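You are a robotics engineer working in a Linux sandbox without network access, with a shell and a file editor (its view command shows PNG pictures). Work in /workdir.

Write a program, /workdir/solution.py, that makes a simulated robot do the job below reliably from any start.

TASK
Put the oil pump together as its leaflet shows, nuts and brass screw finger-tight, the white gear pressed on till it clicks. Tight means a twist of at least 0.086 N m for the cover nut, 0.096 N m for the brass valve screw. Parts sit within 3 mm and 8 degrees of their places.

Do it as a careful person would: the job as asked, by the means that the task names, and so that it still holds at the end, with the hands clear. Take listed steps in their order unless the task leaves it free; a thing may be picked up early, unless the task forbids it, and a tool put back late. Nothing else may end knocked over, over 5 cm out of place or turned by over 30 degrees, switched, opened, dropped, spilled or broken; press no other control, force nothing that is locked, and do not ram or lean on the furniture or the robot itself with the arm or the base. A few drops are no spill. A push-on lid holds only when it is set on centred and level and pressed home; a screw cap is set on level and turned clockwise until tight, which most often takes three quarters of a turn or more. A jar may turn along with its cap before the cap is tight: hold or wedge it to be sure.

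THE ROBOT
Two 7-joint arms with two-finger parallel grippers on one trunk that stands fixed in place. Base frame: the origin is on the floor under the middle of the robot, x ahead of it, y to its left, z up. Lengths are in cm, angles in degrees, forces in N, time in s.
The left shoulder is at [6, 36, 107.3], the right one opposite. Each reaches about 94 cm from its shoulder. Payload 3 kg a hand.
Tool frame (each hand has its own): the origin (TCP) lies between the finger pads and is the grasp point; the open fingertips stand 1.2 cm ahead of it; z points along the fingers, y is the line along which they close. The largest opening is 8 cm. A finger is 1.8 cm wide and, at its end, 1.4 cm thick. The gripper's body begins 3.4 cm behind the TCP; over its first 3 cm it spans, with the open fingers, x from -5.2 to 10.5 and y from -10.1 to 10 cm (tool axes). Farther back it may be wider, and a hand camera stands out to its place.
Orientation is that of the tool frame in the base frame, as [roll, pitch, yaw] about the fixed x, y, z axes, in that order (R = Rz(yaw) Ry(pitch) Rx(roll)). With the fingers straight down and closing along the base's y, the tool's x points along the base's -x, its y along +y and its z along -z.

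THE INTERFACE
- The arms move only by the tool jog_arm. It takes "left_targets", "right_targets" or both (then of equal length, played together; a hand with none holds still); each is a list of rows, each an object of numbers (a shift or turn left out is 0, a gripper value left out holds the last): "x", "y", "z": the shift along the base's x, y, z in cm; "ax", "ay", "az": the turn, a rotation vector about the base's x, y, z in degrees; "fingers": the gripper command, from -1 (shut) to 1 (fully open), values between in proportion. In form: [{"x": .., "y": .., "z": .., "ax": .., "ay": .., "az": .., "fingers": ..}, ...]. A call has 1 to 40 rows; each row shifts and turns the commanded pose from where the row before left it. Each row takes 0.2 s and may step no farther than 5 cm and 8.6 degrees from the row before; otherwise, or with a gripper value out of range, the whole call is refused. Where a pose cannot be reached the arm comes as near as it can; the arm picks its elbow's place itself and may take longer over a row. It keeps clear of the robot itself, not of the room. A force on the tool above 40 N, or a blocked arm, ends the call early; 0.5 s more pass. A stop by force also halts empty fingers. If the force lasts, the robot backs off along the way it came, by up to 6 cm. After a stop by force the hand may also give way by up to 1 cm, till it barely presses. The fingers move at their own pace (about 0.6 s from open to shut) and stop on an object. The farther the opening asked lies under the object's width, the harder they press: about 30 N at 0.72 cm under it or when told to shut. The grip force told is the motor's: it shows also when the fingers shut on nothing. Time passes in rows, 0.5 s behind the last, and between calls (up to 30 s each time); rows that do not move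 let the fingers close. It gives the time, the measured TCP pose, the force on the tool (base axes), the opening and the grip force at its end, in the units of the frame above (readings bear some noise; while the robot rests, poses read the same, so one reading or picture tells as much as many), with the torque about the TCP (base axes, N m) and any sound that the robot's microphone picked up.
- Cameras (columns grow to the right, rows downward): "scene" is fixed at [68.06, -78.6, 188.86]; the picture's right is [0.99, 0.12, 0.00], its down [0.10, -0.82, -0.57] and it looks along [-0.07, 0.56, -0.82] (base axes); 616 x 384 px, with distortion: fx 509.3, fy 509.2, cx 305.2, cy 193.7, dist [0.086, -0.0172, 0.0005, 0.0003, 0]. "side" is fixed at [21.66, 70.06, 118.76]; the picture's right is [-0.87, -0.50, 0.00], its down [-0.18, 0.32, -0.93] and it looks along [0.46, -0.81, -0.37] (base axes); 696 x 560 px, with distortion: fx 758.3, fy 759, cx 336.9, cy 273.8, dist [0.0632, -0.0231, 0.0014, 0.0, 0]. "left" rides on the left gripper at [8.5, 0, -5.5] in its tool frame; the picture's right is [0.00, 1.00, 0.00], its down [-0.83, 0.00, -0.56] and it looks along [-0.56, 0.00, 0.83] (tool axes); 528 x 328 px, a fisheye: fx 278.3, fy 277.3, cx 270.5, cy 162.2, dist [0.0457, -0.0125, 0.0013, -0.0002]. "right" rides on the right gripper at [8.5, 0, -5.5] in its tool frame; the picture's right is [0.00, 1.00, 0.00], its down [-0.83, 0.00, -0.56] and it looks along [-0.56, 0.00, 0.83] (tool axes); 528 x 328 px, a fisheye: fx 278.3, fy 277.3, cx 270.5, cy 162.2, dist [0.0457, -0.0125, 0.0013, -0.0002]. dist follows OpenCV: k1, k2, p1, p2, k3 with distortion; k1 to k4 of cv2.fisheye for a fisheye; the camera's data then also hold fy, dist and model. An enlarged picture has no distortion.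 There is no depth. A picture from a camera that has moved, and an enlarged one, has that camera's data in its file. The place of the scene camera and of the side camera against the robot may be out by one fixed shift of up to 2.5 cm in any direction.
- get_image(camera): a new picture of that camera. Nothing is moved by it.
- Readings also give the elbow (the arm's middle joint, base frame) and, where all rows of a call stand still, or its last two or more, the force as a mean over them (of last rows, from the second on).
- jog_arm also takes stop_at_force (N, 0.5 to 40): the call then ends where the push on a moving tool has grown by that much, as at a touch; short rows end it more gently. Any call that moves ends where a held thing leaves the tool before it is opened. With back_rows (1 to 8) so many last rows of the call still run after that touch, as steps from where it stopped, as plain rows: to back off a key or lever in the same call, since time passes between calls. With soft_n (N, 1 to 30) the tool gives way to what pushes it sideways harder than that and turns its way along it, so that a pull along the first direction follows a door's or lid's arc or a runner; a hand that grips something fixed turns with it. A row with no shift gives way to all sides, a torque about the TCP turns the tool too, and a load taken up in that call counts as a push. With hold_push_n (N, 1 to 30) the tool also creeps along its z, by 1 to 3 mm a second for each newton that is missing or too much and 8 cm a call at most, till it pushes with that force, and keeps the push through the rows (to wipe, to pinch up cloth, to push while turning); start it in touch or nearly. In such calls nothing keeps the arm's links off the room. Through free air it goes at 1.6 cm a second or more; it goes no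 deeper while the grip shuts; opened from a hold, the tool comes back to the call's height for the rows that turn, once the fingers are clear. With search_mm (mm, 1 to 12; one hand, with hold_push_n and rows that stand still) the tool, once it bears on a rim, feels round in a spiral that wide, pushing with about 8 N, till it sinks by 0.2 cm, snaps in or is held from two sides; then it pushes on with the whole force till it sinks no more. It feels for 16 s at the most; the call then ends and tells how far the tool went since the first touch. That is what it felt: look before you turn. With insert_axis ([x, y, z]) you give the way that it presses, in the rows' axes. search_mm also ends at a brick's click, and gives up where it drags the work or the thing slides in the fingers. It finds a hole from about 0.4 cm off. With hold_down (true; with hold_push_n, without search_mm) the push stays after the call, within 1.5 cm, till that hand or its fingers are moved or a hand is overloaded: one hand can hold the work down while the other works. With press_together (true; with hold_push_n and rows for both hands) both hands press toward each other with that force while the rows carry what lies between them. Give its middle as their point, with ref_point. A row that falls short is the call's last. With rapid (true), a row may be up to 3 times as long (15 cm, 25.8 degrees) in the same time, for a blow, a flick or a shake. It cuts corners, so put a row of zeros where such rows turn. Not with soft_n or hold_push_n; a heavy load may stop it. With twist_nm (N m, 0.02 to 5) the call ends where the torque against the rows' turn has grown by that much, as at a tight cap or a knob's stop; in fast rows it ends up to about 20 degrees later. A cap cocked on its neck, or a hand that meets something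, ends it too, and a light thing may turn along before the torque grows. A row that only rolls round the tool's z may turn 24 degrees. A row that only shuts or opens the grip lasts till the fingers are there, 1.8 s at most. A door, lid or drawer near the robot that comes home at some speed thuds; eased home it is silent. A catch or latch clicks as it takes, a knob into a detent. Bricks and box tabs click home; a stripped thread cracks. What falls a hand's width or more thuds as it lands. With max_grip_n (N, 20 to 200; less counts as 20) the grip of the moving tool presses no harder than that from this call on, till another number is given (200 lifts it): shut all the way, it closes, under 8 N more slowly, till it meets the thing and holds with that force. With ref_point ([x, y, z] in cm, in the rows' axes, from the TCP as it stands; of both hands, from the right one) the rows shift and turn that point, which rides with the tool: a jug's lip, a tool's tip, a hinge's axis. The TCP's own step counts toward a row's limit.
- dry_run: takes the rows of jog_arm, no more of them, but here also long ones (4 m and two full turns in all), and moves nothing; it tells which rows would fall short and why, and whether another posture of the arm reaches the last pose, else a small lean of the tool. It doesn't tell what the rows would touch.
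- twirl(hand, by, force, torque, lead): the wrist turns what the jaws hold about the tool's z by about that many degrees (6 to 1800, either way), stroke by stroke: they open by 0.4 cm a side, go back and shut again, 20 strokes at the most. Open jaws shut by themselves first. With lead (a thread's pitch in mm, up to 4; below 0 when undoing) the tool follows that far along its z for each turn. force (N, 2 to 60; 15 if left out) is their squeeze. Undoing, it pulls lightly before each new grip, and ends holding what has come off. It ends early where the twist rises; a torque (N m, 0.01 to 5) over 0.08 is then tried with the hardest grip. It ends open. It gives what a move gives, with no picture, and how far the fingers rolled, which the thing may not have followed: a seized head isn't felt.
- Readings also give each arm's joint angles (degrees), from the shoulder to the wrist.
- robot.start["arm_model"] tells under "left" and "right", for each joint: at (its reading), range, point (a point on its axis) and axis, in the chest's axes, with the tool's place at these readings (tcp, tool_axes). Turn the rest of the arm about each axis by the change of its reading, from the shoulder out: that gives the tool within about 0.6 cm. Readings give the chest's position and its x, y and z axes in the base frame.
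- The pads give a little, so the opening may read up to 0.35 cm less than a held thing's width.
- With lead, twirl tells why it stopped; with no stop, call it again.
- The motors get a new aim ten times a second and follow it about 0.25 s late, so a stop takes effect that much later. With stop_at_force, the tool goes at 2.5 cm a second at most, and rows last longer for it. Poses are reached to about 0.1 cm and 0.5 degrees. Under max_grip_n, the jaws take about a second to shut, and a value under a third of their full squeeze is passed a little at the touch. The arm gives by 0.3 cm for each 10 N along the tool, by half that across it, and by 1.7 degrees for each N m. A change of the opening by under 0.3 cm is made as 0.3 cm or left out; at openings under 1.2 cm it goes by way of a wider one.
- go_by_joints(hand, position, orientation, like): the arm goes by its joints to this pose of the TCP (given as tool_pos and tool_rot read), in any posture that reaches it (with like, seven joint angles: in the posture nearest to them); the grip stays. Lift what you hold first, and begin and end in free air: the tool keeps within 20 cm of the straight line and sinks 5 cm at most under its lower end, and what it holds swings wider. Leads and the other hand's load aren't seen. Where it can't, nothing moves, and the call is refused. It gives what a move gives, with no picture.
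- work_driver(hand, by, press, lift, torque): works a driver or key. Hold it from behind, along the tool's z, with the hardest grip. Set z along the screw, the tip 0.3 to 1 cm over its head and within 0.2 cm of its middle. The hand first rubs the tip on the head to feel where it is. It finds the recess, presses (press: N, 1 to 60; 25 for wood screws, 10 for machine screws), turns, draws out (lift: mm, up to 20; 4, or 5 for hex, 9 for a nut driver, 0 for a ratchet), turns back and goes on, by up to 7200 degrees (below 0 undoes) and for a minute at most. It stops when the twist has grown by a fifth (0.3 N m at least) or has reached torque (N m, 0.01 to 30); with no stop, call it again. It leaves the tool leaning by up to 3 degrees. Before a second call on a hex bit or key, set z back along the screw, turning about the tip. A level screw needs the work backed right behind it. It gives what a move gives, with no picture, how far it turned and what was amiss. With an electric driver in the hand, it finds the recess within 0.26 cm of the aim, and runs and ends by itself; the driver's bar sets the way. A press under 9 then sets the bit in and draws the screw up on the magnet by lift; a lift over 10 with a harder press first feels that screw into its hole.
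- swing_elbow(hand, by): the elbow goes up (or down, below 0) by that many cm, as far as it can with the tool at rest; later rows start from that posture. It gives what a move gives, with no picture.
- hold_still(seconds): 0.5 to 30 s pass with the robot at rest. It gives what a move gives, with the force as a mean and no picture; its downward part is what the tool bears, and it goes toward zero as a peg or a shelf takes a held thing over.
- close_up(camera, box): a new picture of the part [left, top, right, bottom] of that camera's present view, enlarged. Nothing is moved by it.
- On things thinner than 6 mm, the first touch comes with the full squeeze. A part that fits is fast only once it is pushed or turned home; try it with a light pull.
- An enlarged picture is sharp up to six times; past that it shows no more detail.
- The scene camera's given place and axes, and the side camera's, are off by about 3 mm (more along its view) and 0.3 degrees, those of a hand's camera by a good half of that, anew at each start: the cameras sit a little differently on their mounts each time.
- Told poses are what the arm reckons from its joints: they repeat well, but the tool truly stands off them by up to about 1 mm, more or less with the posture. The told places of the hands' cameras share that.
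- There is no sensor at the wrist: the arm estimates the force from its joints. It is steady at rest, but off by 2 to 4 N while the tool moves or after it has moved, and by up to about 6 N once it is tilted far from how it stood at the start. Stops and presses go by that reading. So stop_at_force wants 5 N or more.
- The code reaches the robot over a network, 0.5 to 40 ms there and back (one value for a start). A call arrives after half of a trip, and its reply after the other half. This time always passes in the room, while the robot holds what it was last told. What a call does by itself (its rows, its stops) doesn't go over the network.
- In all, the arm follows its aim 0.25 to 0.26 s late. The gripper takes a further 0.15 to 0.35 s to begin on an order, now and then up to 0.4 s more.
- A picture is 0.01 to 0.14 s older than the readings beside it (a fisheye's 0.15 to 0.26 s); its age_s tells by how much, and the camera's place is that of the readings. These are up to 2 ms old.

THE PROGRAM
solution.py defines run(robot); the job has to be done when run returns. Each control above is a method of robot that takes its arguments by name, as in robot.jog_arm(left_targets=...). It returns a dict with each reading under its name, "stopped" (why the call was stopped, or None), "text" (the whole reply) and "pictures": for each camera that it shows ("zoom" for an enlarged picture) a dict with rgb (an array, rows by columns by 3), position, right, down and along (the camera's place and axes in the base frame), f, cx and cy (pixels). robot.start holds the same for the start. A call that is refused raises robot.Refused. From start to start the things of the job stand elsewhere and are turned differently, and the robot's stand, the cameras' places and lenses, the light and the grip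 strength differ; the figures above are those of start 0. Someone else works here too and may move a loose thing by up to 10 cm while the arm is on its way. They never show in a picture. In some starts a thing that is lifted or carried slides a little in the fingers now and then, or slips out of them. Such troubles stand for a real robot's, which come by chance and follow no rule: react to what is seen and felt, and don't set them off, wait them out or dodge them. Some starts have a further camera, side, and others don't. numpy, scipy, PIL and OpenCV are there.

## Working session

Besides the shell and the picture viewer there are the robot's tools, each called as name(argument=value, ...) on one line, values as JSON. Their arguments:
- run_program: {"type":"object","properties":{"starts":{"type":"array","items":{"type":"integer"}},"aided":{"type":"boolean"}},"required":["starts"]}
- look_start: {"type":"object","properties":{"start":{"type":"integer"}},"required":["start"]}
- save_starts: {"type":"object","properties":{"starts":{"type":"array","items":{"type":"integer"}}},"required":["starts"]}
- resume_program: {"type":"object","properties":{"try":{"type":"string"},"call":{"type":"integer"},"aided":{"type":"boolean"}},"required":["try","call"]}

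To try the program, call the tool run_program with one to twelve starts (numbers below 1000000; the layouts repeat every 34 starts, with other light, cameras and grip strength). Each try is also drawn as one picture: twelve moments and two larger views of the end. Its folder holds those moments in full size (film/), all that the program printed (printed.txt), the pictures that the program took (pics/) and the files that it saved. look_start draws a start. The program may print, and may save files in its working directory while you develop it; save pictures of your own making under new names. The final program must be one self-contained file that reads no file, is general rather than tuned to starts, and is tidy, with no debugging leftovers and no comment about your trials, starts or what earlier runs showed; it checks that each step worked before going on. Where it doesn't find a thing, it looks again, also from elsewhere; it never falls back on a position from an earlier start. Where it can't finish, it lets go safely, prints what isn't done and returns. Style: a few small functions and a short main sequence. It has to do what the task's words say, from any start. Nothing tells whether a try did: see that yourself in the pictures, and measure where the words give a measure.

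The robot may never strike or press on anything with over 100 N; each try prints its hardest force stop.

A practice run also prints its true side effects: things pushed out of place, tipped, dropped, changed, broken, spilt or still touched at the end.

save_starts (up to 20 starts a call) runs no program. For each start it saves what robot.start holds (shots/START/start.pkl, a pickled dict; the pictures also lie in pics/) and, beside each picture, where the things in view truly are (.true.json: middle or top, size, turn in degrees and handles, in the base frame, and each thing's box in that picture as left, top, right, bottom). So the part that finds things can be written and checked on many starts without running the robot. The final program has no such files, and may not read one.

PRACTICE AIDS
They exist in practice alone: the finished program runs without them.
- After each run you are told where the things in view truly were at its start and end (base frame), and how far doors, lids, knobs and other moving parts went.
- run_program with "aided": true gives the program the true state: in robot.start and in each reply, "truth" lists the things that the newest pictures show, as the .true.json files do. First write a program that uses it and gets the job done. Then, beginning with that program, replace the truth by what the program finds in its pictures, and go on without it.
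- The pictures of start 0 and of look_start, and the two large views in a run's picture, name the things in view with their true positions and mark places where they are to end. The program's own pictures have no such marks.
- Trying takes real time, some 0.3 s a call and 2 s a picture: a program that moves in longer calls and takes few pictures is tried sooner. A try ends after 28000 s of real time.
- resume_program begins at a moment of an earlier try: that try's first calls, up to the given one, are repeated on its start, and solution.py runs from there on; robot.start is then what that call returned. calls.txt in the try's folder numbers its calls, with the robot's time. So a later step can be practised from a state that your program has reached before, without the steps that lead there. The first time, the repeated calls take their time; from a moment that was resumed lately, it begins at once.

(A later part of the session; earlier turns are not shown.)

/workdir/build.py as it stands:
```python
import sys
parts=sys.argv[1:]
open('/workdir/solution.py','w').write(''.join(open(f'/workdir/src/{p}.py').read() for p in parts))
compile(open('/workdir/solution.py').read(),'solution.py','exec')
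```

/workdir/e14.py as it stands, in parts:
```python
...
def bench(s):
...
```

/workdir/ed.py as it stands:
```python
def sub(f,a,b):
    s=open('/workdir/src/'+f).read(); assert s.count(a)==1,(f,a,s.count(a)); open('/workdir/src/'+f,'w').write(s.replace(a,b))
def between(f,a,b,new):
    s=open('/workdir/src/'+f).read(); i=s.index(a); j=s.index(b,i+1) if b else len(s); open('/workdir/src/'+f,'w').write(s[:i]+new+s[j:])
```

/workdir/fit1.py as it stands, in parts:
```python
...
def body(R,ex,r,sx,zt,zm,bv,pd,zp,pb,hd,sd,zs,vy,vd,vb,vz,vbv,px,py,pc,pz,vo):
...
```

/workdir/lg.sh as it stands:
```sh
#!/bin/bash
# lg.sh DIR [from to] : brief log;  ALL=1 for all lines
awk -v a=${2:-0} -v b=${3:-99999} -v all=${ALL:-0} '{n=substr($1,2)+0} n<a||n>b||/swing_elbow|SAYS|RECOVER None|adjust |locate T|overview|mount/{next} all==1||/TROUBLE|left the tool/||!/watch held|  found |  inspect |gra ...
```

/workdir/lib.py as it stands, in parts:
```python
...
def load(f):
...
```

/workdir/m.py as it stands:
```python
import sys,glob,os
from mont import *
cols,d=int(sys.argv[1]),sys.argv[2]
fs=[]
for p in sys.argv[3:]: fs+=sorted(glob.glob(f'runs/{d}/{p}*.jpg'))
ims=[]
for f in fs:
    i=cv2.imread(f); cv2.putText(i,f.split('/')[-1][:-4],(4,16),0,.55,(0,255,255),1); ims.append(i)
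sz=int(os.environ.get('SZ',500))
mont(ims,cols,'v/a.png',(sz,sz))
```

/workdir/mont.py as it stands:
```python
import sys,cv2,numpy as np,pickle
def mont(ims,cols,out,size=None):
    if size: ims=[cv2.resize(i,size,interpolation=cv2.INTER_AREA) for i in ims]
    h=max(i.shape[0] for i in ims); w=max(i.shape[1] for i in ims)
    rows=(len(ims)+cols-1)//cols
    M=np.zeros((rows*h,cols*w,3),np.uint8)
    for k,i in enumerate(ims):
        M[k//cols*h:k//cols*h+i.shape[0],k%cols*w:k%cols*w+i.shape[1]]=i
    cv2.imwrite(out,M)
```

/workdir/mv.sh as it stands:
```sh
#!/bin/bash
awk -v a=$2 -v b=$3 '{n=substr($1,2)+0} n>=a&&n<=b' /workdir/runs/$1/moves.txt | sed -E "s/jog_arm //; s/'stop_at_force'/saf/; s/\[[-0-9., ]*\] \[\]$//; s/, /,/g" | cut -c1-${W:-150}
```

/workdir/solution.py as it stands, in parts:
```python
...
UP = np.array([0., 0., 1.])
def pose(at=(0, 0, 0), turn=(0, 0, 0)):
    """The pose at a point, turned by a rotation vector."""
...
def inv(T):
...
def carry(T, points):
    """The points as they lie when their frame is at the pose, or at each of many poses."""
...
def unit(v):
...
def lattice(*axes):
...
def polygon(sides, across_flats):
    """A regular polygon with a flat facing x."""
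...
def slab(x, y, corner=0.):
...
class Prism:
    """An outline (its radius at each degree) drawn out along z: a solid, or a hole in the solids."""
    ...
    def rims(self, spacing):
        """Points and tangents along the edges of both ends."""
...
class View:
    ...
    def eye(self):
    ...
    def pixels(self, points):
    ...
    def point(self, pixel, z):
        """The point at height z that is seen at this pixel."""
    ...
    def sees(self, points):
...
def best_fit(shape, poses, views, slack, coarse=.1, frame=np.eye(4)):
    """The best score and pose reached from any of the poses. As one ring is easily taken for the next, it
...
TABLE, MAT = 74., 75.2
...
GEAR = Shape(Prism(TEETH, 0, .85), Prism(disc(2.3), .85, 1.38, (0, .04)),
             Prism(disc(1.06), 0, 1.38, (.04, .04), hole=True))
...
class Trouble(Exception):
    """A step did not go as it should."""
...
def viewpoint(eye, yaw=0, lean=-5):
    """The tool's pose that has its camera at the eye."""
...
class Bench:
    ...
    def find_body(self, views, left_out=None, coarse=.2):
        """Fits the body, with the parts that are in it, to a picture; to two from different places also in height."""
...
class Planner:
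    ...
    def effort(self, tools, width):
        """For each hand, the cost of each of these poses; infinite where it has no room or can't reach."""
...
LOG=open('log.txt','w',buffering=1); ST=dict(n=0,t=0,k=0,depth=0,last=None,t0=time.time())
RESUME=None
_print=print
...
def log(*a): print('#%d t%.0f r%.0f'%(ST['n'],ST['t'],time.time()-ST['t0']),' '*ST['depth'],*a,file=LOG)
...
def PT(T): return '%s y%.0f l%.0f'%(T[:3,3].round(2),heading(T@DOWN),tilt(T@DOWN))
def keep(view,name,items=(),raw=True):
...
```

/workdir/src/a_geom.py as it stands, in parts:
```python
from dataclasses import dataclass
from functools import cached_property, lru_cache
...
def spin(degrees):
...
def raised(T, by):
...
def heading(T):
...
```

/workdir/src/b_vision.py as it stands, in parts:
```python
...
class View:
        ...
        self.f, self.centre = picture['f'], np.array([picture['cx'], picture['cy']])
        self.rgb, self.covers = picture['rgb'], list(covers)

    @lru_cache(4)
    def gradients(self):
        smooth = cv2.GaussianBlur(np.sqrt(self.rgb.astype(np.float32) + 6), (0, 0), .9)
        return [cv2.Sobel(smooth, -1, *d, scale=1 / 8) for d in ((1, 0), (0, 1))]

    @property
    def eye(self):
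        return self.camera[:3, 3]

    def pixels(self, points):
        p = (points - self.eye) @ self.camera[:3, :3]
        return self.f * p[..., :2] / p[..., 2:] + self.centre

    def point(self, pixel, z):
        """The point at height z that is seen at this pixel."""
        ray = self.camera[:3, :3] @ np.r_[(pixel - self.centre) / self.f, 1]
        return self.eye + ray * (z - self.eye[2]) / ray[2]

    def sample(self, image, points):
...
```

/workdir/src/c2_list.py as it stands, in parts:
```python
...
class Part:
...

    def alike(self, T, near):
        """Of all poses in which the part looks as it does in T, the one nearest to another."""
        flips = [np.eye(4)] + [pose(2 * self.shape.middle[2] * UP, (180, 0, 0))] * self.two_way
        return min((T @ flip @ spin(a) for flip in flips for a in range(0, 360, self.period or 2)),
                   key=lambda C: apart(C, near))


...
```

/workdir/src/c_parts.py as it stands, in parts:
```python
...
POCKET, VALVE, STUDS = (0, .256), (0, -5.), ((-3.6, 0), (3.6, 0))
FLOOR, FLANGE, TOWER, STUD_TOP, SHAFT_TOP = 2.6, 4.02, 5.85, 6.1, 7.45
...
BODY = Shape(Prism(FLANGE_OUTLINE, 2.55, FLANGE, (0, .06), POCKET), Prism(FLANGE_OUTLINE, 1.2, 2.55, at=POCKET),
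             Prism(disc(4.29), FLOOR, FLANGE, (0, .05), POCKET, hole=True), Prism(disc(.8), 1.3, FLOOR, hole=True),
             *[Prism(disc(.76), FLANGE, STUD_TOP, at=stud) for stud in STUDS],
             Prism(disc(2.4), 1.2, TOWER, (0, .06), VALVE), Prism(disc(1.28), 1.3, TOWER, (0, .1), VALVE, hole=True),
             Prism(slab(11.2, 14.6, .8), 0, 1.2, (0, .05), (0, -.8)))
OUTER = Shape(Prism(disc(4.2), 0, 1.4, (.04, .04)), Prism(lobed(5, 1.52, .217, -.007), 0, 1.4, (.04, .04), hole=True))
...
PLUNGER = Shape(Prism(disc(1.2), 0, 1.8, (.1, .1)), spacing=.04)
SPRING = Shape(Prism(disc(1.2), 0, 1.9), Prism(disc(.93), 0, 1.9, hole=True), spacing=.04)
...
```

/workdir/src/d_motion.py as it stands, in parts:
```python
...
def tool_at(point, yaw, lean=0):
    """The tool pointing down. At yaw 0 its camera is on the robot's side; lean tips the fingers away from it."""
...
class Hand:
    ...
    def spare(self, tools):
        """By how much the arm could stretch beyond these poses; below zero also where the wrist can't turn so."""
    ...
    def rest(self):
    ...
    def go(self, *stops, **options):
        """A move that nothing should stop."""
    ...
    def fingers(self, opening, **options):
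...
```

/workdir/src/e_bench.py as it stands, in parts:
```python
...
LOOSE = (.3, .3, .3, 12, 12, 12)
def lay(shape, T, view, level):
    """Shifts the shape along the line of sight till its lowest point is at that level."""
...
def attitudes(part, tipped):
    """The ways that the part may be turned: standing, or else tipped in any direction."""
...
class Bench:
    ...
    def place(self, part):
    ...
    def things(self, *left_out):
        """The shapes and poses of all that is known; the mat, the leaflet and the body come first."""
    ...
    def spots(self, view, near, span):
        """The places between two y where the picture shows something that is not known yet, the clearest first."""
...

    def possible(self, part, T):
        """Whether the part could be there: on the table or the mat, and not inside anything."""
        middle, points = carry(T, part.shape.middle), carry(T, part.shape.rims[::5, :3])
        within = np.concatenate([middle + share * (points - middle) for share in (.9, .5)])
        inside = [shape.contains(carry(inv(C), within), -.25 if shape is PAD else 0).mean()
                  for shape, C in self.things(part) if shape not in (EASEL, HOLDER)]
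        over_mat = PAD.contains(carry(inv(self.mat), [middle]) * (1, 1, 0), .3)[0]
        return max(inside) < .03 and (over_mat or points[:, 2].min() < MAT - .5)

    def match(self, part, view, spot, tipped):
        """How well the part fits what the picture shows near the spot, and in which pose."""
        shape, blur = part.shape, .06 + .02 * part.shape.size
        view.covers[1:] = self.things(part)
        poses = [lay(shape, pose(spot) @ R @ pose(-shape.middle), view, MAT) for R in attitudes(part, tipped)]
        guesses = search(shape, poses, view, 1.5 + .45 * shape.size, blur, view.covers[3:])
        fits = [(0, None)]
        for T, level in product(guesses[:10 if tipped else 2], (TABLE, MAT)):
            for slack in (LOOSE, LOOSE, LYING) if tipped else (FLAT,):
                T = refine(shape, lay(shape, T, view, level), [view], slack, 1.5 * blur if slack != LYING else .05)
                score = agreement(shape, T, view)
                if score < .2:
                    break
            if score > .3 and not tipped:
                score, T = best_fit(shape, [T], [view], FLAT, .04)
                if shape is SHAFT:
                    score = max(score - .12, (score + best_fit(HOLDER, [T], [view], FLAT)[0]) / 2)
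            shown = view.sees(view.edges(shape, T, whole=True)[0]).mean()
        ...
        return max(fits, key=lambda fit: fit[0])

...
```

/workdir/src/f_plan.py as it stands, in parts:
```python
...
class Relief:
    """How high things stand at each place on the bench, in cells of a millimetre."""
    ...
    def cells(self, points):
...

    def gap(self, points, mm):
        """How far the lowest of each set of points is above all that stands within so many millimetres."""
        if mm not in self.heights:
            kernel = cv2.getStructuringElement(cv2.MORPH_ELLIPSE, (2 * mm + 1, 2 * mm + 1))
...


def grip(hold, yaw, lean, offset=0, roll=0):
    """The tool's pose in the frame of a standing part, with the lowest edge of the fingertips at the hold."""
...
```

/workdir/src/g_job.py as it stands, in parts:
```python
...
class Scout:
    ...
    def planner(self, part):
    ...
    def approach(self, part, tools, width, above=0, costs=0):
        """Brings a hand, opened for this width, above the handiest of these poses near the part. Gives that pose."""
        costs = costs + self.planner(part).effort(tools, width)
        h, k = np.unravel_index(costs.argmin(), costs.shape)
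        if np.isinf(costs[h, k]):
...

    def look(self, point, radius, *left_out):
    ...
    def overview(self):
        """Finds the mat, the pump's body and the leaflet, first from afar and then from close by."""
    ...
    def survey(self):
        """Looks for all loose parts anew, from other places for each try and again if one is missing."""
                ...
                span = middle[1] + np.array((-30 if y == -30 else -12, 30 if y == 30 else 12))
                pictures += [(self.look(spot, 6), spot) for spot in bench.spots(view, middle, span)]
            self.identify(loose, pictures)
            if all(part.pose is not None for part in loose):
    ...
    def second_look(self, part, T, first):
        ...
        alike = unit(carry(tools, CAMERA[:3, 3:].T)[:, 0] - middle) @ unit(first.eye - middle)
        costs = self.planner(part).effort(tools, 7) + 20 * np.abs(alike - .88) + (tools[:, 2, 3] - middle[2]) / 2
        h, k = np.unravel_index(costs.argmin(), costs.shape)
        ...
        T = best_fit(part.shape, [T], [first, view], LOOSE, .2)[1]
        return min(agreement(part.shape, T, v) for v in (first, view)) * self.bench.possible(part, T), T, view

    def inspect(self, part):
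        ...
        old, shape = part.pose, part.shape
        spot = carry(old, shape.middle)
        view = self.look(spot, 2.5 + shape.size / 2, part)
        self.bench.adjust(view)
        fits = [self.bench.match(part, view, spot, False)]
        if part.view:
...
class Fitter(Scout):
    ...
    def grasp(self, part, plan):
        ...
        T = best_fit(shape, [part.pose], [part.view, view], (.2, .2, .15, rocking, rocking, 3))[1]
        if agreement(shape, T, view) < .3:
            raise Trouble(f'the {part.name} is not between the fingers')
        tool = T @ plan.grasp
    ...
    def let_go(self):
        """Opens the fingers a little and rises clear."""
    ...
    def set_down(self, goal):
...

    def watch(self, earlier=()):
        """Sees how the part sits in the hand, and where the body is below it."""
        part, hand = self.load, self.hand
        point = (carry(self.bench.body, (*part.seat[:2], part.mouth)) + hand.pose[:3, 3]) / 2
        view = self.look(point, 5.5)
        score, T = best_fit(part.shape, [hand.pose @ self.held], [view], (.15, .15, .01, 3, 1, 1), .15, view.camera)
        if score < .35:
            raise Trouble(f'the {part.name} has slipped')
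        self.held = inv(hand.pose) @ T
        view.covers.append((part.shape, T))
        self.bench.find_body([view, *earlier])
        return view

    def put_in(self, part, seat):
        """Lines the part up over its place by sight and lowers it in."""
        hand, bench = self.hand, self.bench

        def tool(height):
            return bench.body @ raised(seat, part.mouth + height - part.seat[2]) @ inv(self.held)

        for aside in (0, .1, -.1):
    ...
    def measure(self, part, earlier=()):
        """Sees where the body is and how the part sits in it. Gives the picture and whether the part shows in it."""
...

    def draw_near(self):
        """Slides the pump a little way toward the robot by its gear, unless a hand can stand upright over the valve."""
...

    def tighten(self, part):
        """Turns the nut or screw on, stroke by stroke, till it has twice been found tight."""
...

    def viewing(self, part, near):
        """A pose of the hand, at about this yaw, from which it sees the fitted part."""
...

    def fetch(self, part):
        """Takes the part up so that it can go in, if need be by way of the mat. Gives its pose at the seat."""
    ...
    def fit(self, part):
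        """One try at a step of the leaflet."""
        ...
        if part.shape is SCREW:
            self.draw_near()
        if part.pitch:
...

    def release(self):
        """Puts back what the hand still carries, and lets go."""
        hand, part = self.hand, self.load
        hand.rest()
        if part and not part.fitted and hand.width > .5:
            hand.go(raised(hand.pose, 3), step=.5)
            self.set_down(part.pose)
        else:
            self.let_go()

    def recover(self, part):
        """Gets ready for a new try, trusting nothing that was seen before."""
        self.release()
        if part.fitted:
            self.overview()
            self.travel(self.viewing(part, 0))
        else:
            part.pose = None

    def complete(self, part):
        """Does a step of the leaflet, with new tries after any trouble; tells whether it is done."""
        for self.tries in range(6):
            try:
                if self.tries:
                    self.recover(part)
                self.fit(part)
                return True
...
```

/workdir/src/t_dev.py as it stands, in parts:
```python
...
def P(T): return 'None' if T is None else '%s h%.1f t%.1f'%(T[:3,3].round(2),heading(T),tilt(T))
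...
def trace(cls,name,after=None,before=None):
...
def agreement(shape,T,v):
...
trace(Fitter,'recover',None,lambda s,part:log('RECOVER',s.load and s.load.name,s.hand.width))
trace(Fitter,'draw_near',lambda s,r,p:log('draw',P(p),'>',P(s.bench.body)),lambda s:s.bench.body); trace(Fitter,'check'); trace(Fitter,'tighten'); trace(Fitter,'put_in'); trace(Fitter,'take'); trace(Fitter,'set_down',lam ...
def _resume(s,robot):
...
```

View /workdir/v/a.png

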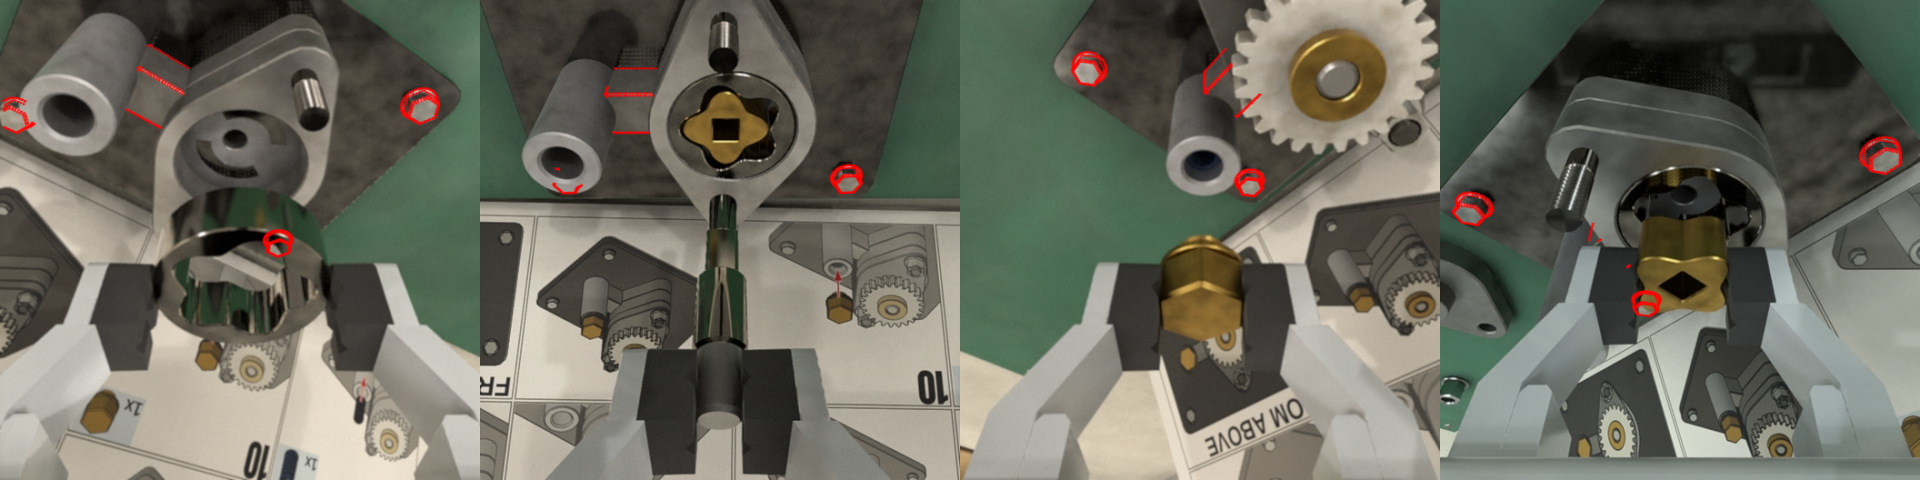

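```bash
cd /workdir && python3 - <<'E'
from ed import *
G='g_job.py'
sub('c_parts.py','''             Prism(slab(11.2, 14.6, .8), 0, 1.2, (0, .05), (0, -.8)))''','''             Prism(slab(1.6, 1.7), 1.2, 3, at=(0, -3.2)), Prism(slab(11.2, 14.6, .8), 0, 1.2, (0, .05), (0, -.8)),
             *[Prism(polygon(6, 1), 1.2, 1.72, at=bolt) for bolt in product((-4.3, 4.3), (-6.8, 5.2))])''')
between(G,"    def watch(self","    def put_in(",'''    def watch(self, earlier=()):
        """Sees how the part sits in the hand, and where the body is below it."""
        shape, hand, slack = self.load.shape, self.hand, (.15, .15, .01, 3, 1, 1)
        view = self.look((carry(self.bench.body, (*self.load.seat[:2], self.load.mouth)) + hand.pose[:3, 3]) / 2, 5.5)
        fits = [best_fit(shape, [hand.pose @ self.held], [view], slack, .15, view.camera)]
        was, now = carry(hand.pose @ self.held, shape.middle), carry(fits[0][1], shape.middle)
        upward = UP - unit(now - view.eye) * unit(now - view.eye)[2]
        slide = (now - was) @ upward / max(upward @ upward, .1)
        if abs(slide) > .13:    # a shift in the picture may be a slide up or down in the fingers
            slid = pose(view.point(view.pixels(now), was[2] + slide) - now) @ fits[0][1]
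            fits.append(best_fit(shape, [slid], [view], slack, .05, view.camera))
        score, T = max(fits, key=lambda fit: fit[0])
        if score < .35:
            raise Trouble(f'the {self.load.name} has slipped')
        self.held = inv(hand.pose) @ T
        view.covers.append((shape, T))
        self.bench.find_body([view, *earlier])
        return view

''')
sub(G,"        costs = costs + self.planner(part).effort(tools, width)\n","        costs = costs + self.planner(part).effort(tools, width) + [[2 * (hand is not self.hand)] for hand in self.hands]\n")
open('src/t8.py','w').write('''

def _fit(s,part):
    b=s.bench; pl=b.parts[7]
    def shots(tag):
        top=carry(b.body,(*VALVE,TOWER))
        for k,(dx,h) in enumerate(((0,11),(-1.3,11),(-2.3,11))):
            tools=np.array([viewpoint(top+(dx,0,h),yaw,lean) for yaw,lean in product(range(-150,151,30),(-20,-10,0,10))])
            s.approach(pl,tools,2)
            b.find_body([s.look(top,6)])
            v=s.look(top,1.5); log(tag,PT(s.hand.pose)); keep(v,'bore_'+tag,[(BODY,b.body)][:0]); pickle.dump(b.body,open('body_%d.pkl'%ST['n'],'wb'))
    if part is pl: shots('empty')
    _fit0(s,part)
    if part.shape in (PLUNGER,SPRING): shots(part.name[-6:])
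_fit0=Fitter.fit; Fitter.fit=_fit
''')
E
ls runs/028_start36/state*; ./lg.sh 028_start36 | grep "step [789]" | head -3;  grep -n "^59[0-3] " runs/028_start36/calls.txt
python3 build.py a_geom b_vision c_parts c2_list d_motion e_bench f_plan g_job t_dev t8; sed -i "s|^RESUME=None|RESUME='/workdir/runs/028_start36/state_590.pkl'|" solution.py; python3 -c "import solution"; grep -n " t10[0-9][0-9]\." runs/028_start36/moves.txt | grep "#58[7-9]\|#59[0-2]" | cut -c1-80; sed -n 586,594p runs/028_start36/calls.txt
```

```text
runs/028_start36/state_12.pkl
runs/028_start36/state_125.pkl
runs/028_start36/state_144.pkl
runs/028_start36/state_165.pkl
runs/028_start36/state_186.pkl
runs/028_start36/state_328.pkl
runs/028_start36/state_491.pkl
runs/028_start36/state_502.pkl
runs/028_start36/state_590.pkl
runs/028_start36/state_636.pkl
runs/028_start36/state_655.pkl
runs/028_start36/state_771.pkl
runs/028_start36/state_792.pkl
runs/028_start36/state_814.pkl
runs/028_start36/state_834.pkl
runs/028_start36/state_857.pkl
#590 t1040 ==== step 7 relief plunger tries 0
#636 t1106 ==== step 8 relief spring tries 0
#655 t1138 ==== step 9 valve screw tries 0
590:590 1040.5 s close_up
591:591 1042.9 s jog_arm
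592:592 1045.7 s jog_arm
593:593 1045.7 s close_up
410:#587 t1037.4 jog_arm l 1 {} [80.53, 5.89, 82.71] [-179.9, 10.9, 177.3] F [-1
411:#588 t1038.1 jog_arm l 1 {} [80.53, 5.91, 82.74] [-179.9, 10.5, 177.3] F [-0
412:#589 t1040.5 jog_arm l 7 {} [80.5, 5.91, 85.77] [-179.8, 10.5, 177.3] F [-0.
413:#591 t1042.9 jog_arm l 1 {} [80.5, 5.91, 85.77] [-179.8, 10.5, 177.3] F [-0.
414:#592 t1045.7 jog_arm l 11 {} [83.75, 22.08, 81.5] [179.7, 15.2, 180.0] F [-0
586 1036.7 s jog_arm
587 1037.4 s jog_arm
588 1038.1 s jog_arm
589 1040.5 s jog_arm
590 1040.5 s close_up
591 1042.9 s jog_arm
592 1045.7 s jog_arm
593 1045.7 s close_up
594 1047.1 s jog_arm
```

resume_program(try="028_start36", call=590)

```text
start 36: the program ran to its end; ended at 1456 s after 219 calls; force stops 0; side effects: none; picture: runs/029_start36/film.png
truly, at the start (base frame, cm): outer rotor middle [75.5, 19.4, 75.9], turned -176.0 degrees; inner rotor middle [69.4, 9.6, 75.9], turned 161.0 degrees; pump shaft middle [82.0, 31.5, 78.3], turned -90.0 degrees; pump cover middle [75.5, -15.0, 76.0], turned -143.0 degrees; relief plunger middle [84.1, 22.1, 76.1], turned -174.0 degrees; blue relief spring middle [68.2, 21.6, 76.1], turned 107.0 degrees; cover nut middle [78.7, -23.9, 75.7], turned -67.0 degrees; cover nut middle [76.3, -33.3, 74.5], turned -123.0 degrees; white drive gear middle [68.8, -4.0, 75.9], turned -107.0 degrees; brass valve screw middle [91.8, 31.6, 74.9], turned -22.0 degrees; bucket tappet middle [53.7, -52.5, 75.1], turned -90.0 degrees; bucket tappet middle [59.5, -52.5, 75.1], turned -90.0 degrees
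truly, at the end (base frame, cm): outer rotor middle [77.9, 7.4, 78.5], turned 136.0 degrees; inner rotor middle [77.9, 7.2, 78.5], turned 93.0 degrees; pump shaft middle [77.9, 7.1, 79.5], turned -95.0 degrees; pump cover middle [77.9, 7.2, 80.0], turned -80.0 degrees; relief plunger middle [78.8, 2.2, 77.5], turned 132.0 degrees; blue relief spring middle [78.7, 2.2, 79.3], turned 68.0 degrees; cover nut middle [74.4, 6.6, 80.6], turned -20.0 degrees; cover nut middle [81.5, 7.8, 80.6], turned -98.0 degrees; white drive gear middle [77.9, 7.1, 81.9], turned -118.0 degrees; brass valve screw middle [78.7, 2.2, 81.4], turned 20.0 degrees; bucket tappet middle [53.7, -52.5, 75.1], turned -90.0 degrees; bucket tappet middle [59.5, -52.5, 75.1], turned -90.0 degrees; red exhaust camshaft middle [66.8, -56.5, 77.4], turned -90.0 degrees; camshaft rest middle [71.0, -57.3, 75.5], turned -90.0 degrees; blue inlet camshaft middle [75.2, -56.5, 77.4], turned -90.0 degrees
The oil pump is assembled.
```

```bash
cd /workdir && ALL=1 W=170 ./lg.sh 029_start36 | grep -v "measure\|watch\|free"; n=$(grep " draw " runs/029_start36/log.txt | cut -d' ' -f1 | tr -d '#'); W=150 ./mv.sh 029_start36 $((n-8)) $n; SZ=330 python3 m.py 3 029_start36 *bore
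```

```text
#599 t1050 empty [73.14 -3.28 86.57] y-150 l0
#603 t1052 empty [71.83 -3.31 86.47] y-150 l0
#607 t1055 empty [70.9 -3.36 86.56] y-150 l0
#607 t1055 ==== step 7 relief plunger tries 0
#607 t1055 plan 7.7 left direct w1.2 [83.76 22.13 77.49] y-0 l15 > [80.42 1.16 78.92] y-63 l15 margin 7
#610 t1063 inspect relief plunger [84.02 22.16 75.28] h0.6 t0.1 [-0.043 0.03 0.067] True 0.67
#616 t1071 grasped w 1.08 two-view [ 0.056 0.003 -0.056] 0.66
#625 t1085 lower 1.05 short 0.01 foot [-0.01 -4.99 5.03] h-59.9 t0.3 [0.2, -0.5, -0.2]
#631 t1093 lunger [73.24 -3.31 86.5 ] y-150 l0
#635 t1095 lunger [71.86 -3.32 86.47] y-150 l0
#639 t1097 lunger [70.92 -3.37 86.49] y-150 l0
#639 t1097 ==== step 8 relief spring tries 0
#639 t1097 plan 6.4 left direct w1.2 [67.84 21.66 77.46] y2 l15 > [80.34 1.14 80.72] y-53 l15 margin 7
#642 t1106 inspect relief spring [68.2 21.66 75.16] h0.7 t0.0 [ 0.061 -0.004 -0.026] True 0.69
#647 t1113 grasped w 1.12 two-view [-0.032 -0.002 0.03 ] 0.32
#658 t1130 lower 1.05 short 0.05 foot [-0. -5.03 5.08] h-50.2 t0.1 [0.6, -2.2, 2.0]
#664 t1138 spring [73.16 -3.42 86.4 ] y-150 l0
#668 t1141 spring [71.96 -3.3 86.46] y-150 l0
#672 t1143 spring [70.94 -3.34 86.58] y-150 l0
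#672 t1143 ==== step 9 valve screw tries 0
#672 t1143 plan 12.5 left direct w1.9 [91.31 31.83 76.63] y-23 l30 > [79.97 0.81 83.14] y7 l30 margin 7
#675 t1150 inspect valve screw [91.87 31.61 74.03] h7.8 t0.1 [0.038 0.009 0.03 ] True 0.77
#680 t1157 grasped w 1.8 two-view [-0.064 0.036 0.049] 0.63
#691 t1175 ! jog_arm [80.01, 0.85, 83.56] [0.8, -1.0, 1.1] ['stopped in row 7 (left hand): ']
#692 t1177 lower 0.62 short 0.31 foot [-0.03 -5.02 5.79] h40.2 t0.1 [-0.7, 0.2, 5.8]
#702 t1196 TROUBLE in draw_near the pump body is not where it was
#711 t1214 ==== step 9 valve screw tries 1
#711 t1214 draw [78.03 7.28 75.21] h11.4 t0.3 > [78.03 7.28 75.21] h11.4 t0.3
#711 t1214 strokes left [-0.04 0. 2.31] y0 l30 ((-20), (-100))
#798 t1435 TIGHT [ 0. -5. 5.28] h40.5 t0.0 60 2.05 [-0.15, 0.22, 0.26]
#803 t1442 TIGHT [ 0. -5. 5.27] h39.9 t0.0 60 2.05 [-0.1, 0.07, 0.1]
#809 t1456 END 216 MB cpu 34
#703 t1198.1 hold_still r 0 {'seconds': 0.5} [42.03,-44.94,105.02] [179.8,0.0,-179.8] F [2.2,-0.1,0.5] T [-0.2,0.23,-0.1] w 7.99 
#704 t1200.4 l 7 {} [77.34,7.3,89.47] [-179.8,9.9,-179.9] F [0.9,-1.4,-3.0] T [0.03,0.03,0.01] w 3.6 
#705 t1205.2 l 21 {} [49.16,-6.05,108.66] [179.9,8.2,-179.9] F [0.0,-0.5,-1.1] T [-0.19,0.09,0.06] w 3.6 
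#707 t1207.4 l 1 {} [49.18,-6.04,108.64] [-180.0,8.2,-179.9] F [0.1,-0.4,-1.1] T [-0.19,0.09,0.06] w 7.99 
#708 t1211.5 l 18 {} [74.47,5.06,93.92] [179.8,-5.2,179.8] F [-0.1,-1.3,-1.7] T [0.09,-0.1,0.05] w 7.99 
#711 t1214.0 l 6 {} [78.98,2.36,89.01] [180.0,10.0,165.1] F [0.9,-1.5,-0.2] T [0.09,0.16,0.23] w 7.99 
```

View /workdir/v/a.png

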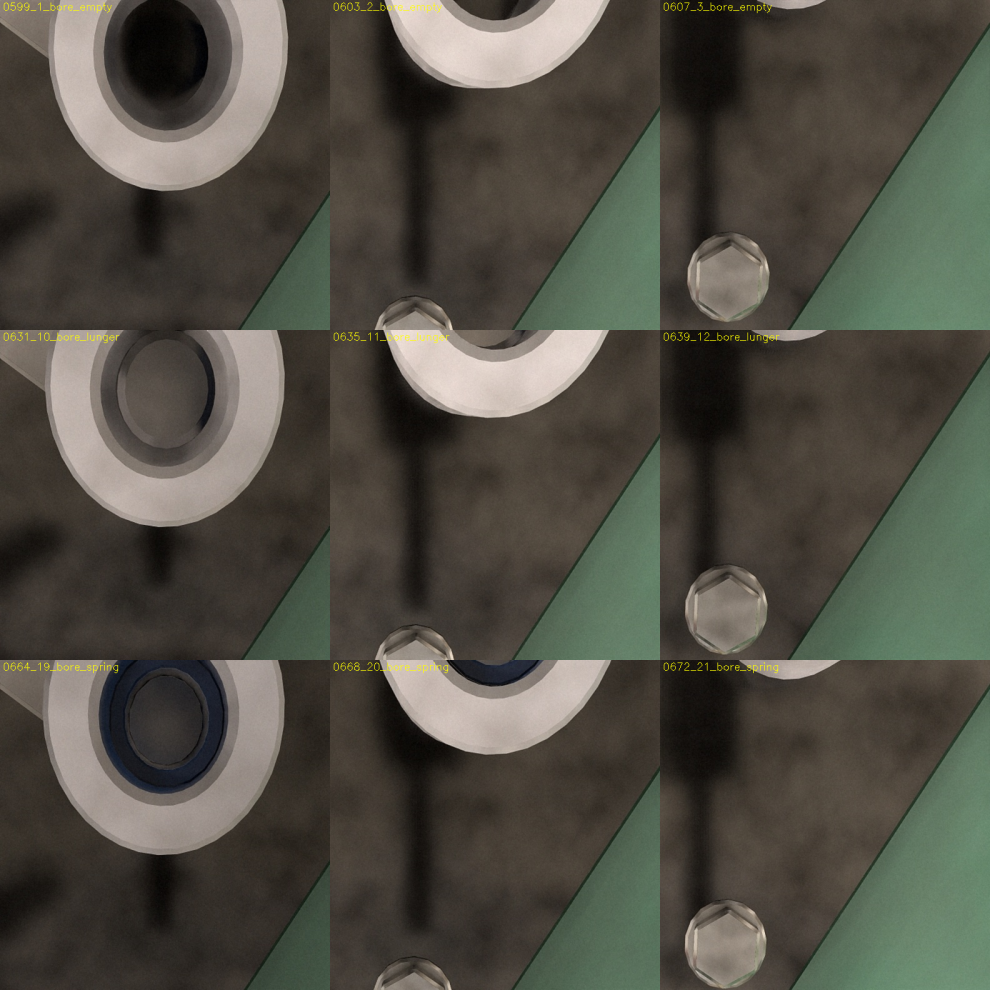

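```bash
cd /workdir && python3 - <<'E'
from ed import *
G='g_job.py'
between(G,"    def draw_near(self","    def tighten(",'''    def draw_near(self, screw):
        """Slides the pump a little way toward the robot by its valve, unless a hand can stand upright over that."""
        bench, valve = self.bench, pose(carry(self.bench.body, (*VALVE, 0)))
        upright = valve @ tool_at((0, 0, TOWER + 2), 0)
        nearest = max(self.hands, key=lambda hand: hand.spare(upright))
        shift = (bench.first + 3.5 * unit(nearest.shoulder - bench.first) - bench.body[:3, 3]) * (1, 1, 0)
        if nearest.spare(upright) < 1 < np.linalg.norm(shift):
            tools = valve @ np.array([grip(TOWER - 1.3, *way) for way in product(range(-90, 91, 5), range(0, 36, 5))])
            self.hand_down(self.approach(screw, tools, 2.75, 4))
            self.hand.fingers(0, max_grip_n=200)
            self.hand.go(pose(shift) @ self.hand.pose, step=.25)
            self.let_go()
            self.overview()

'''.replace("self.hand_down(self.approach(screw, tools, 2.75, 4))","tool = self.approach(screw, tools, 2.75, 4)\n            self.hand.go(tool, step=.4, stop_at_force=8)"))
sub(G,"self.draw_near()","self.draw_near(part)")
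sub(G,'''        if agreement(shape, T, view) < .3:
''','''        if best_fit(shape, [T], [view], (.05, .05, .05, 1, 1, 1), .05)[0] < .4:
''')
between(G,"    def viewing(self","    def fetch(",'''    def confirm(self, part):
        """Looks from several sides, or down the bore, whether the part is in its place. If not, it counts as lost."""
        above = self.bench.place(part)[:3, 3] + (0, 0, 8)
        for near in (0, -60, 60):
            yaws = (near, near - 15, near + 15)
            if part.sinks:
                tools = [viewpoint(above + (0, 0, 6), 2.5 * yaw, lean) for yaw in yaws for lean in (-15, -25)]
            else:
                tools = [tool_at(above, yaw, lean) for yaw in yaws for lean in range(-10, 41, 10)]
            with suppress(Trouble):
                self.approach(part, np.array(tools), 3)
                if self.measure(part)[1]:
                    return
        part.pose, part.fitted = None, False
        raise Trouble(f'the {part.name} is not in its place')

    def check(self, part):
        """Sees that the part is down on its seat; the plunger and the spring just sink out of sight."""
        seen = self.measure(part)[1]
        if not seen and not part.sinks:
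            self.confirm(part)
        if (seen or not part.sinks) and part.pose[2, 3] > part.seat[2] + (.1 if part.pitch else .2):
            if not part.pitch:
                part.pose, part.fitted = self.bench.place(part), False
            raise Trouble(f'the {part.name} is not down on its seat')
        part.pose[2, 3] = part.seat[2]

''')
between(G,"    def release(self","    def complete(",'''    def release(self):
        """Puts back what the hand still carries, and lets go. What it lost over its place may have fallen in."""
        hand, part = self.hand, self.load
        hand.rest()
        if part and not part.fitted:
            if hand.width > .5:
                hand.go(raised(hand.pose, 3), step=.5)
                return self.set_down(part.pose)
            T = inv(self.bench.body) @ hand.pose @ self.held
            if np.hypot(*T[:2, 3] - part.seat[:2]) < 2:
                part.pose, part.fitted = pose((*part.seat[:2], part.entered)) @ spin(heading(T)), True
        self.let_go()

    def recover(self, part):
        """Gets ready for a new try, trusting nothing that was seen before."""
        self.release()
        self.overview()
        with suppress(Trouble):
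            if part.fitted:
                self.confirm(part)
        if not part.fitted:
            self.survey()

''')
sub('a_geom.py',"from dataclasses","from contextlib import suppress\nfrom dataclasses")
sub('c2_list.py','''    def alike(self''','''    @property
    def sinks(self):
        """Whether it ends deep in the valve's bore."""
        return self.shape in (PLUNGER, SPRING)

    def alike(self''')
E
grep -n "def fit" -A24 src/g_job.py
```

```text
388:    def fit(self, part):
389-        """One try at a step of the leaflet."""
390-        if part.pose is None:
391-            self.overview()
392-            self.survey()
393-        if part.pose is None:
394-            raise Trouble(f'the {part.name} is not in sight')
395-        if not part.fitted:
396-            seat = self.fetch(part)
397-            self.put_in(part, seat)
398-            if part.shape is GEAR:
399-                self.press(part)
400-            part.pose, part.fitted = raised(seat, part.entered - part.seat[2]), True
401-            if part.pitch:
402-                self.turn(part, 30)
403-            self.let_go()
404-        if part.shape is SCREW:
405-            self.draw_near(part)
406-        if part.pitch:
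407-            self.tighten(part)
408-        self.check(part)
409-
410-    def release(self):
411-        """Puts back what the hand still carries, and lets go. What it lost over its place may have fallen in."""
412-        hand, part = self.hand, self.load
```

```bash
cd /workdir && python3 - <<'E'
from ed import *
G='g_job.py'; E='e_bench.py'
between(G,"    def confirm(self","    def fetch(",'''    def confirm(self, part):
        """Looks from several sides, or down the bore, whether the part is in its place."""
        above = self.bench.place(part)[:3, 3] + (0, 0, 8)
        for near in (0, -60, 60):
            yaws = (near, near - 15, near + 15)
            if part.sinks:
                tools = [viewpoint(above + (0, 0, 6), 2 * yaw, lean) for yaw in yaws for lean in (-15, -25)]
            else:
                tools = [tool_at(above, yaw, lean) for yaw in yaws for lean in range(-10, 41, 10)]
            with suppress(Trouble):
                self.approach(part, np.array(tools), 3)
                part.view, seen = self.measure(part)
                if seen:
                    return True
        return False

    def check(self, part):
        """Sees that the part is down on its seat; the plunger and the spring just sink out of sight."""
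        seen = self.measure(part)[1]
        if part.sinks and not seen:
            part.pose[2, 3] = part.seat[2]
        elif not (seen or self.confirm(part)) or not part.down:
            raise Trouble(f'the {part.name} is not down on its seat')
        part.pose[2, 3] = part.seat[2]

'''.replace('''        if part.sinks and not seen:
            part.pose[2, 3] = part.seat[2]
        elif not (seen or self.confirm(part)) or not part.down:
''','''        if (seen or not part.sinks) and not ((seen or self.confirm(part)) and part.down):
'''))
between(G,"    def recover(self","    def complete(",'''    def recover(self, part):
        """Gets ready for a new try, trusting nothing that was seen before."""
        self.release()
        self.overview()
        if not (part.fitted and self.confirm(part)):
            part.fitted = False
            self.survey()
        elif not part.down and not part.pitch:
            part.pose, part.fitted = self.bench.place(part), False    # it has to come off again

''')
sub(G,'''        if part.pose is None:
            self.overview()
            self.survey()
        if part.pose is None:
''','''        if part.pose is None:
''')
sub(G,'''                if self.tries:
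                    self.recover(part)
''','''                if self.tries or part.pose is None:
                    self.recover(part)
''')
sub(G,'''        """Gets ready for a new try, trusting nothing that was seen before."""
        self.release()
''','''        """Gets ready for a try, trusting nothing that was seen before."""
        if self.tries:
            self.release()
''')
sub('c2_list.py','''    def alike(self''','''    @property
    def down(self):
        """Whether, being in its place, it was last seen on its seat."""
        return self.pose[2, 3] < self.seat[2] + (.1 if self.pitch else .13 if self.shape is GEAR else .3)

    def alike(self''')
sub(G,'''                pictures += [(self.look(spot, 6), spot) for spot in bench.spots(view, middle, span)]
''','''                spots = bench.spots(view, middle, span) + bench.perches(view) * bool(attempt and y == aside * 0 + 10)
                pictures += [(self.look(spot, 6), spot) for spot in spots]
'''.replace("bool(attempt and y == aside * 0 + 10)","bool(attempt and abs(y) == 10)"))
sub(E,'''    def possible(self''','''    def perches(self, view):
        """Places on the near side of the pump where a dropped part may have come to lie."""
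        top = carry(self.body, [(-2, 0, 0), (2, 0, 0)])
        top[:, 2] = Relief(self.things()).height(top) + .05
        plate = carry(self.body, lattice((-4, 0, 4), (-6, -2.6, .8, 4.4), 1.25).reshape(-1, 3))
        points = np.r_[top, plate[(plate[:, 1] - self.body[1, 3]) * (view.eye[1] - self.body[1, 3]) > 0]]
        return list(points[view.sees(points)])

    def possible(self''')
sub(E,'''        poses = [lay(shape, pose(spot) @ R @ pose(-shape.middle), view, MAT) for R in attitudes(part, tipped)]
''','''        levels = (TABLE, MAT) if spot[2] < MAT + .5 else (spot[2] - .05,)
        poses = [lay(shape, pose(spot) @ R @ pose(-shape.middle), view, levels[-1]) for R in attitudes(part, tipped)]
''')
sub(E,"product(guesses[:10 if tipped else 2], (TABLE, MAT))","product(guesses[:10 if tipped else 2], levels)")
sub('f_plan.py','''    def gap(self, points, mm):
        """How far the lowest of each set of points is above all that stands within so many millimetres."""
''','''    def height(self, points):
        return self.heights[0][self.cells(points)]

    def gap(self, points, mm):
        """How far the lowest of each set of points is above all that stands within so many millimetres."""
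''')
between(G,"        costs = self.planner(part).effort(tools, 7) + 20","        return min(agreement",'''        try:
            self.approach(part, tools, 7, costs=20 * np.abs(alike - .88) + (tools[:, 2, 3] - middle[2]) / 2)
        except Trouble:
            return 0, T, first
        view = self.look(middle, 3 + part.shape.size / 2, part)
        guesses = [pose(further * unit(middle - first.eye)) @ T for further in (0, -.6, .6, -1.2, 1.2)]
        T = best_fit(part.shape, guesses, [first, view], LOOSE, .2)[1]
''')
sub(G,'''        spot = carry(old, shape.middle)
        view = self.look(spot, 2.5 + shape.size / 2, part)
''','''        spot = carry(old, shape.middle)
        view = self.look(spot, 2.5 + shape.size / 2, part)
        spot[2] = carry(old, shape.rims[:, :3])[:, 2].min() + .05
''')
sub('t_dev.py',"lambda s,r,p:log('draw',P(p),'>',P(s.bench.body)),lambda s:s.bench.body)","lambda s,r,p,q:log('draw',P(p),'>',P(s.bench.body)),lambda s,q:s.bench.body); trace(Fitter,'confirm',lambda s,r,p,q:log('CONFIRM',r,P(q.pose)))")
open('src/t8.py','w').write('''

def _fit(s,part):
    b=s.bench
    if part.sinks:
        old=part.pose,part.view; part.pose,part.fitted=pose((*part.seat[:2],part.entered)),True
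        log('EMPTY'); s.confirm(part); (part.pose,part.view),part.fitted=old,False
    _fit0(s,part)
    if part.sinks: log('FULL'); part.pose=pose((*part.seat[:2],part.entered)); s.confirm(part); part.pose=pose(part.seat)
_fit0=Fitter.fit; Fitter.fit=_fit
''')
E
for d in runs/02[78]*; do grep -A1 -B1 "pressed" $d/log.txt | sed -E 's/.*(foot|pressed) \[ *[-0-9.]+ +[-0-9.]+ +([0-9.]+) *\].*/\1 \2/; s/.*measure ([0-9.]+) h[-0-9]+ > ([0-9.]+) h[-0-9]+ (\w+ [0-9.]+).*/m \2 \3/' | grep -v "jog_arm" | tr '\n' ' '; grep "measure" $d/log.txt | sed -E 's/.*measure ([0-9.]+) h[-0-9]+ > ([0-9.]+) h[-0-9]+ (\w+ [0-9.]+).*/\2 \3,/' | head -4 | tr '\n' ' '; grep -A12 "step 6" $d/log.txt >/dev/null; echo; done;  grep -h -B6 "pressed" runs/028*/log.txt | grep lower | cut -c1-90
python3 build.py a_geom b_vision c_parts c2_list d_motion e_bench f_plan g_job t_dev t8; sed -i "s|^RESUME=None|RESUME='/workdir/runs/028_start36/state_590.pkl'|" solution.py; python3 -c "import solution"
```

```text
2.63 True 0.55, 2.64 True 0.42, 1.20 False 0.33, 
pressed 6.04 m 6.07 True 0.72 2.57 True 0.59, 2.62 True 0.63, 1.20 True 0.37, 4.03 True 0.46, 

pressed 6.04 m 6.06 True 0.62 2.60 True 0.47, 2.60 True 0.46, 1.20 True 0.39, 4.04 True 0.49, 


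pressed 6.24 m 6.08 True 0.70 2.62 True 0.62, 2.62 True 0.70, 1.16 True 0.56, 4.01 True 0.66, 
pressed 6.07 m 6.07 True 0.70 2.59 True 0.68, 2.64 True 0.69, 1.16 True 0.59, 4.07 True 0.66, 
pressed 6.04 m 6.07 True 0.60 2.58 True 0.66, 2.64 True 0.64, 1.15 True 0.57, 4.04 True 0.68, 
2.69 True 0.62, 
pressed 6.01 m 6.06 True 0.78 2.57 True 0.60, 2.66 True 0.62, 1.17 True 0.57, 4.03 True 0.72, 
pressed 6.08 m 6.08 True 0.75 2.64 True 0.61, 2.64 True 0.68, 1.22 True 0.59, 4.04 True 0.69, 
pressed 6.08 2.62 True 0.65, 2.60 True 0.70, 1.15 True 0.57, 4.05 True 0.66, 
#202 t301 r716    TROUBLE in put_in the left hand was stopped: stopped in row 5 (left hand): the held thing left the tool; the commanded pose is now the measured one #202 t301 r716  SAYS outer rotor: the left hand was stopped: stopped in row 5 (left hand): the held thing left the tool; the commanded pose is now the measured one 
#531 t931 r1130    lower 1.70 short 0.23 foot [0.01 0.   6.27] h-20.0 t0.3 [-2.1, 0.0, 5.3
#576 t1030 r1095    lower 1.70 short 0.18 foot [ 0.   -0.05  6.19] h-10.3 t0.1 [-1.8, -1.8
#566 t1007 r1127    lower 1.70 short 0.24 foot [ 0.01 -0.02  6.17] h20.2 t0.1 [-0.6, 1.5, 
#628 t1120 r1427    lower 1.70 short 0.10 foot [-0.01  0.03  6.14] h-20.3 t0.1 [0.7, -0.9,
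#503 t919 r1155    lower 1.70 short 0.14 foot [0.02 0.03 6.19] h-169.8 t0.1 [2.3, 1.1, 2.6
```

resume_program(try="028_start36", call=590)

```text
start 36: the program ran to its end; ended at 1432 s after 212 calls; force stops 0; side effects: none; picture: runs/030_start36/film.png
truly, at the start (base frame, cm): outer rotor middle [75.5, 19.4, 75.9], turned -176.0 degrees; inner rotor middle [69.4, 9.6, 75.9], turned 161.0 degrees; pump shaft middle [82.0, 31.5, 78.3], turned -90.0 degrees; pump cover middle [75.5, -15.0, 76.0], turned -143.0 degrees; relief plunger middle [84.1, 22.1, 76.1], turned -174.0 degrees; blue relief spring middle [68.2, 21.6, 76.1], turned 107.0 degrees; cover nut middle [78.7, -23.9, 75.7], turned -67.0 degrees; cover nut middle [76.3, -33.3, 74.5], turned -123.0 degrees; white drive gear middle [68.8, -4.0, 75.9], turned -107.0 degrees; brass valve screw middle [91.8, 31.6, 74.9], turned -22.0 degrees; bucket tappet middle [53.7, -52.5, 75.1], turned -90.0 degrees; bucket tappet middle [59.5, -52.5, 75.1], turned -90.0 degrees
truly, at the end (base frame, cm): pump shaft middle [78.7, 6.4, 79.5], turned -101.0 degrees; pump cover middle [78.6, 6.4, 80.0], turned -105.0 degrees; relief plunger middle [77.3, 1.6, 77.5], turned 115.0 degrees; blue relief spring middle [77.3, 1.6, 79.3], turned 30.0 degrees; cover nut middle [75.2, 7.3, 80.6], turned -44.0 degrees; cover nut middle [82.1, 5.4, 80.6], turned -123.0 degrees; white drive gear middle [78.7, 6.4, 81.9], turned -124.0 degrees; brass valve screw middle [77.3, 1.6, 81.4], turned -6.0 degrees; bucket tappet middle [53.7, -52.5, 75.1], turned -90.0 degrees; bucket tappet middle [59.5, -52.5, 75.1], turned -90.0 degrees; red exhaust camshaft middle [66.8, -56.5, 77.4], turned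 -90.0 degrees; camshaft rest middle [71.0, -57.3, 75.5], turned -90.0 degrees; blue inlet camshaft middle [75.2, -56.5, 77.4], turned -90.0 degrees
The oil pump is assembled.
```

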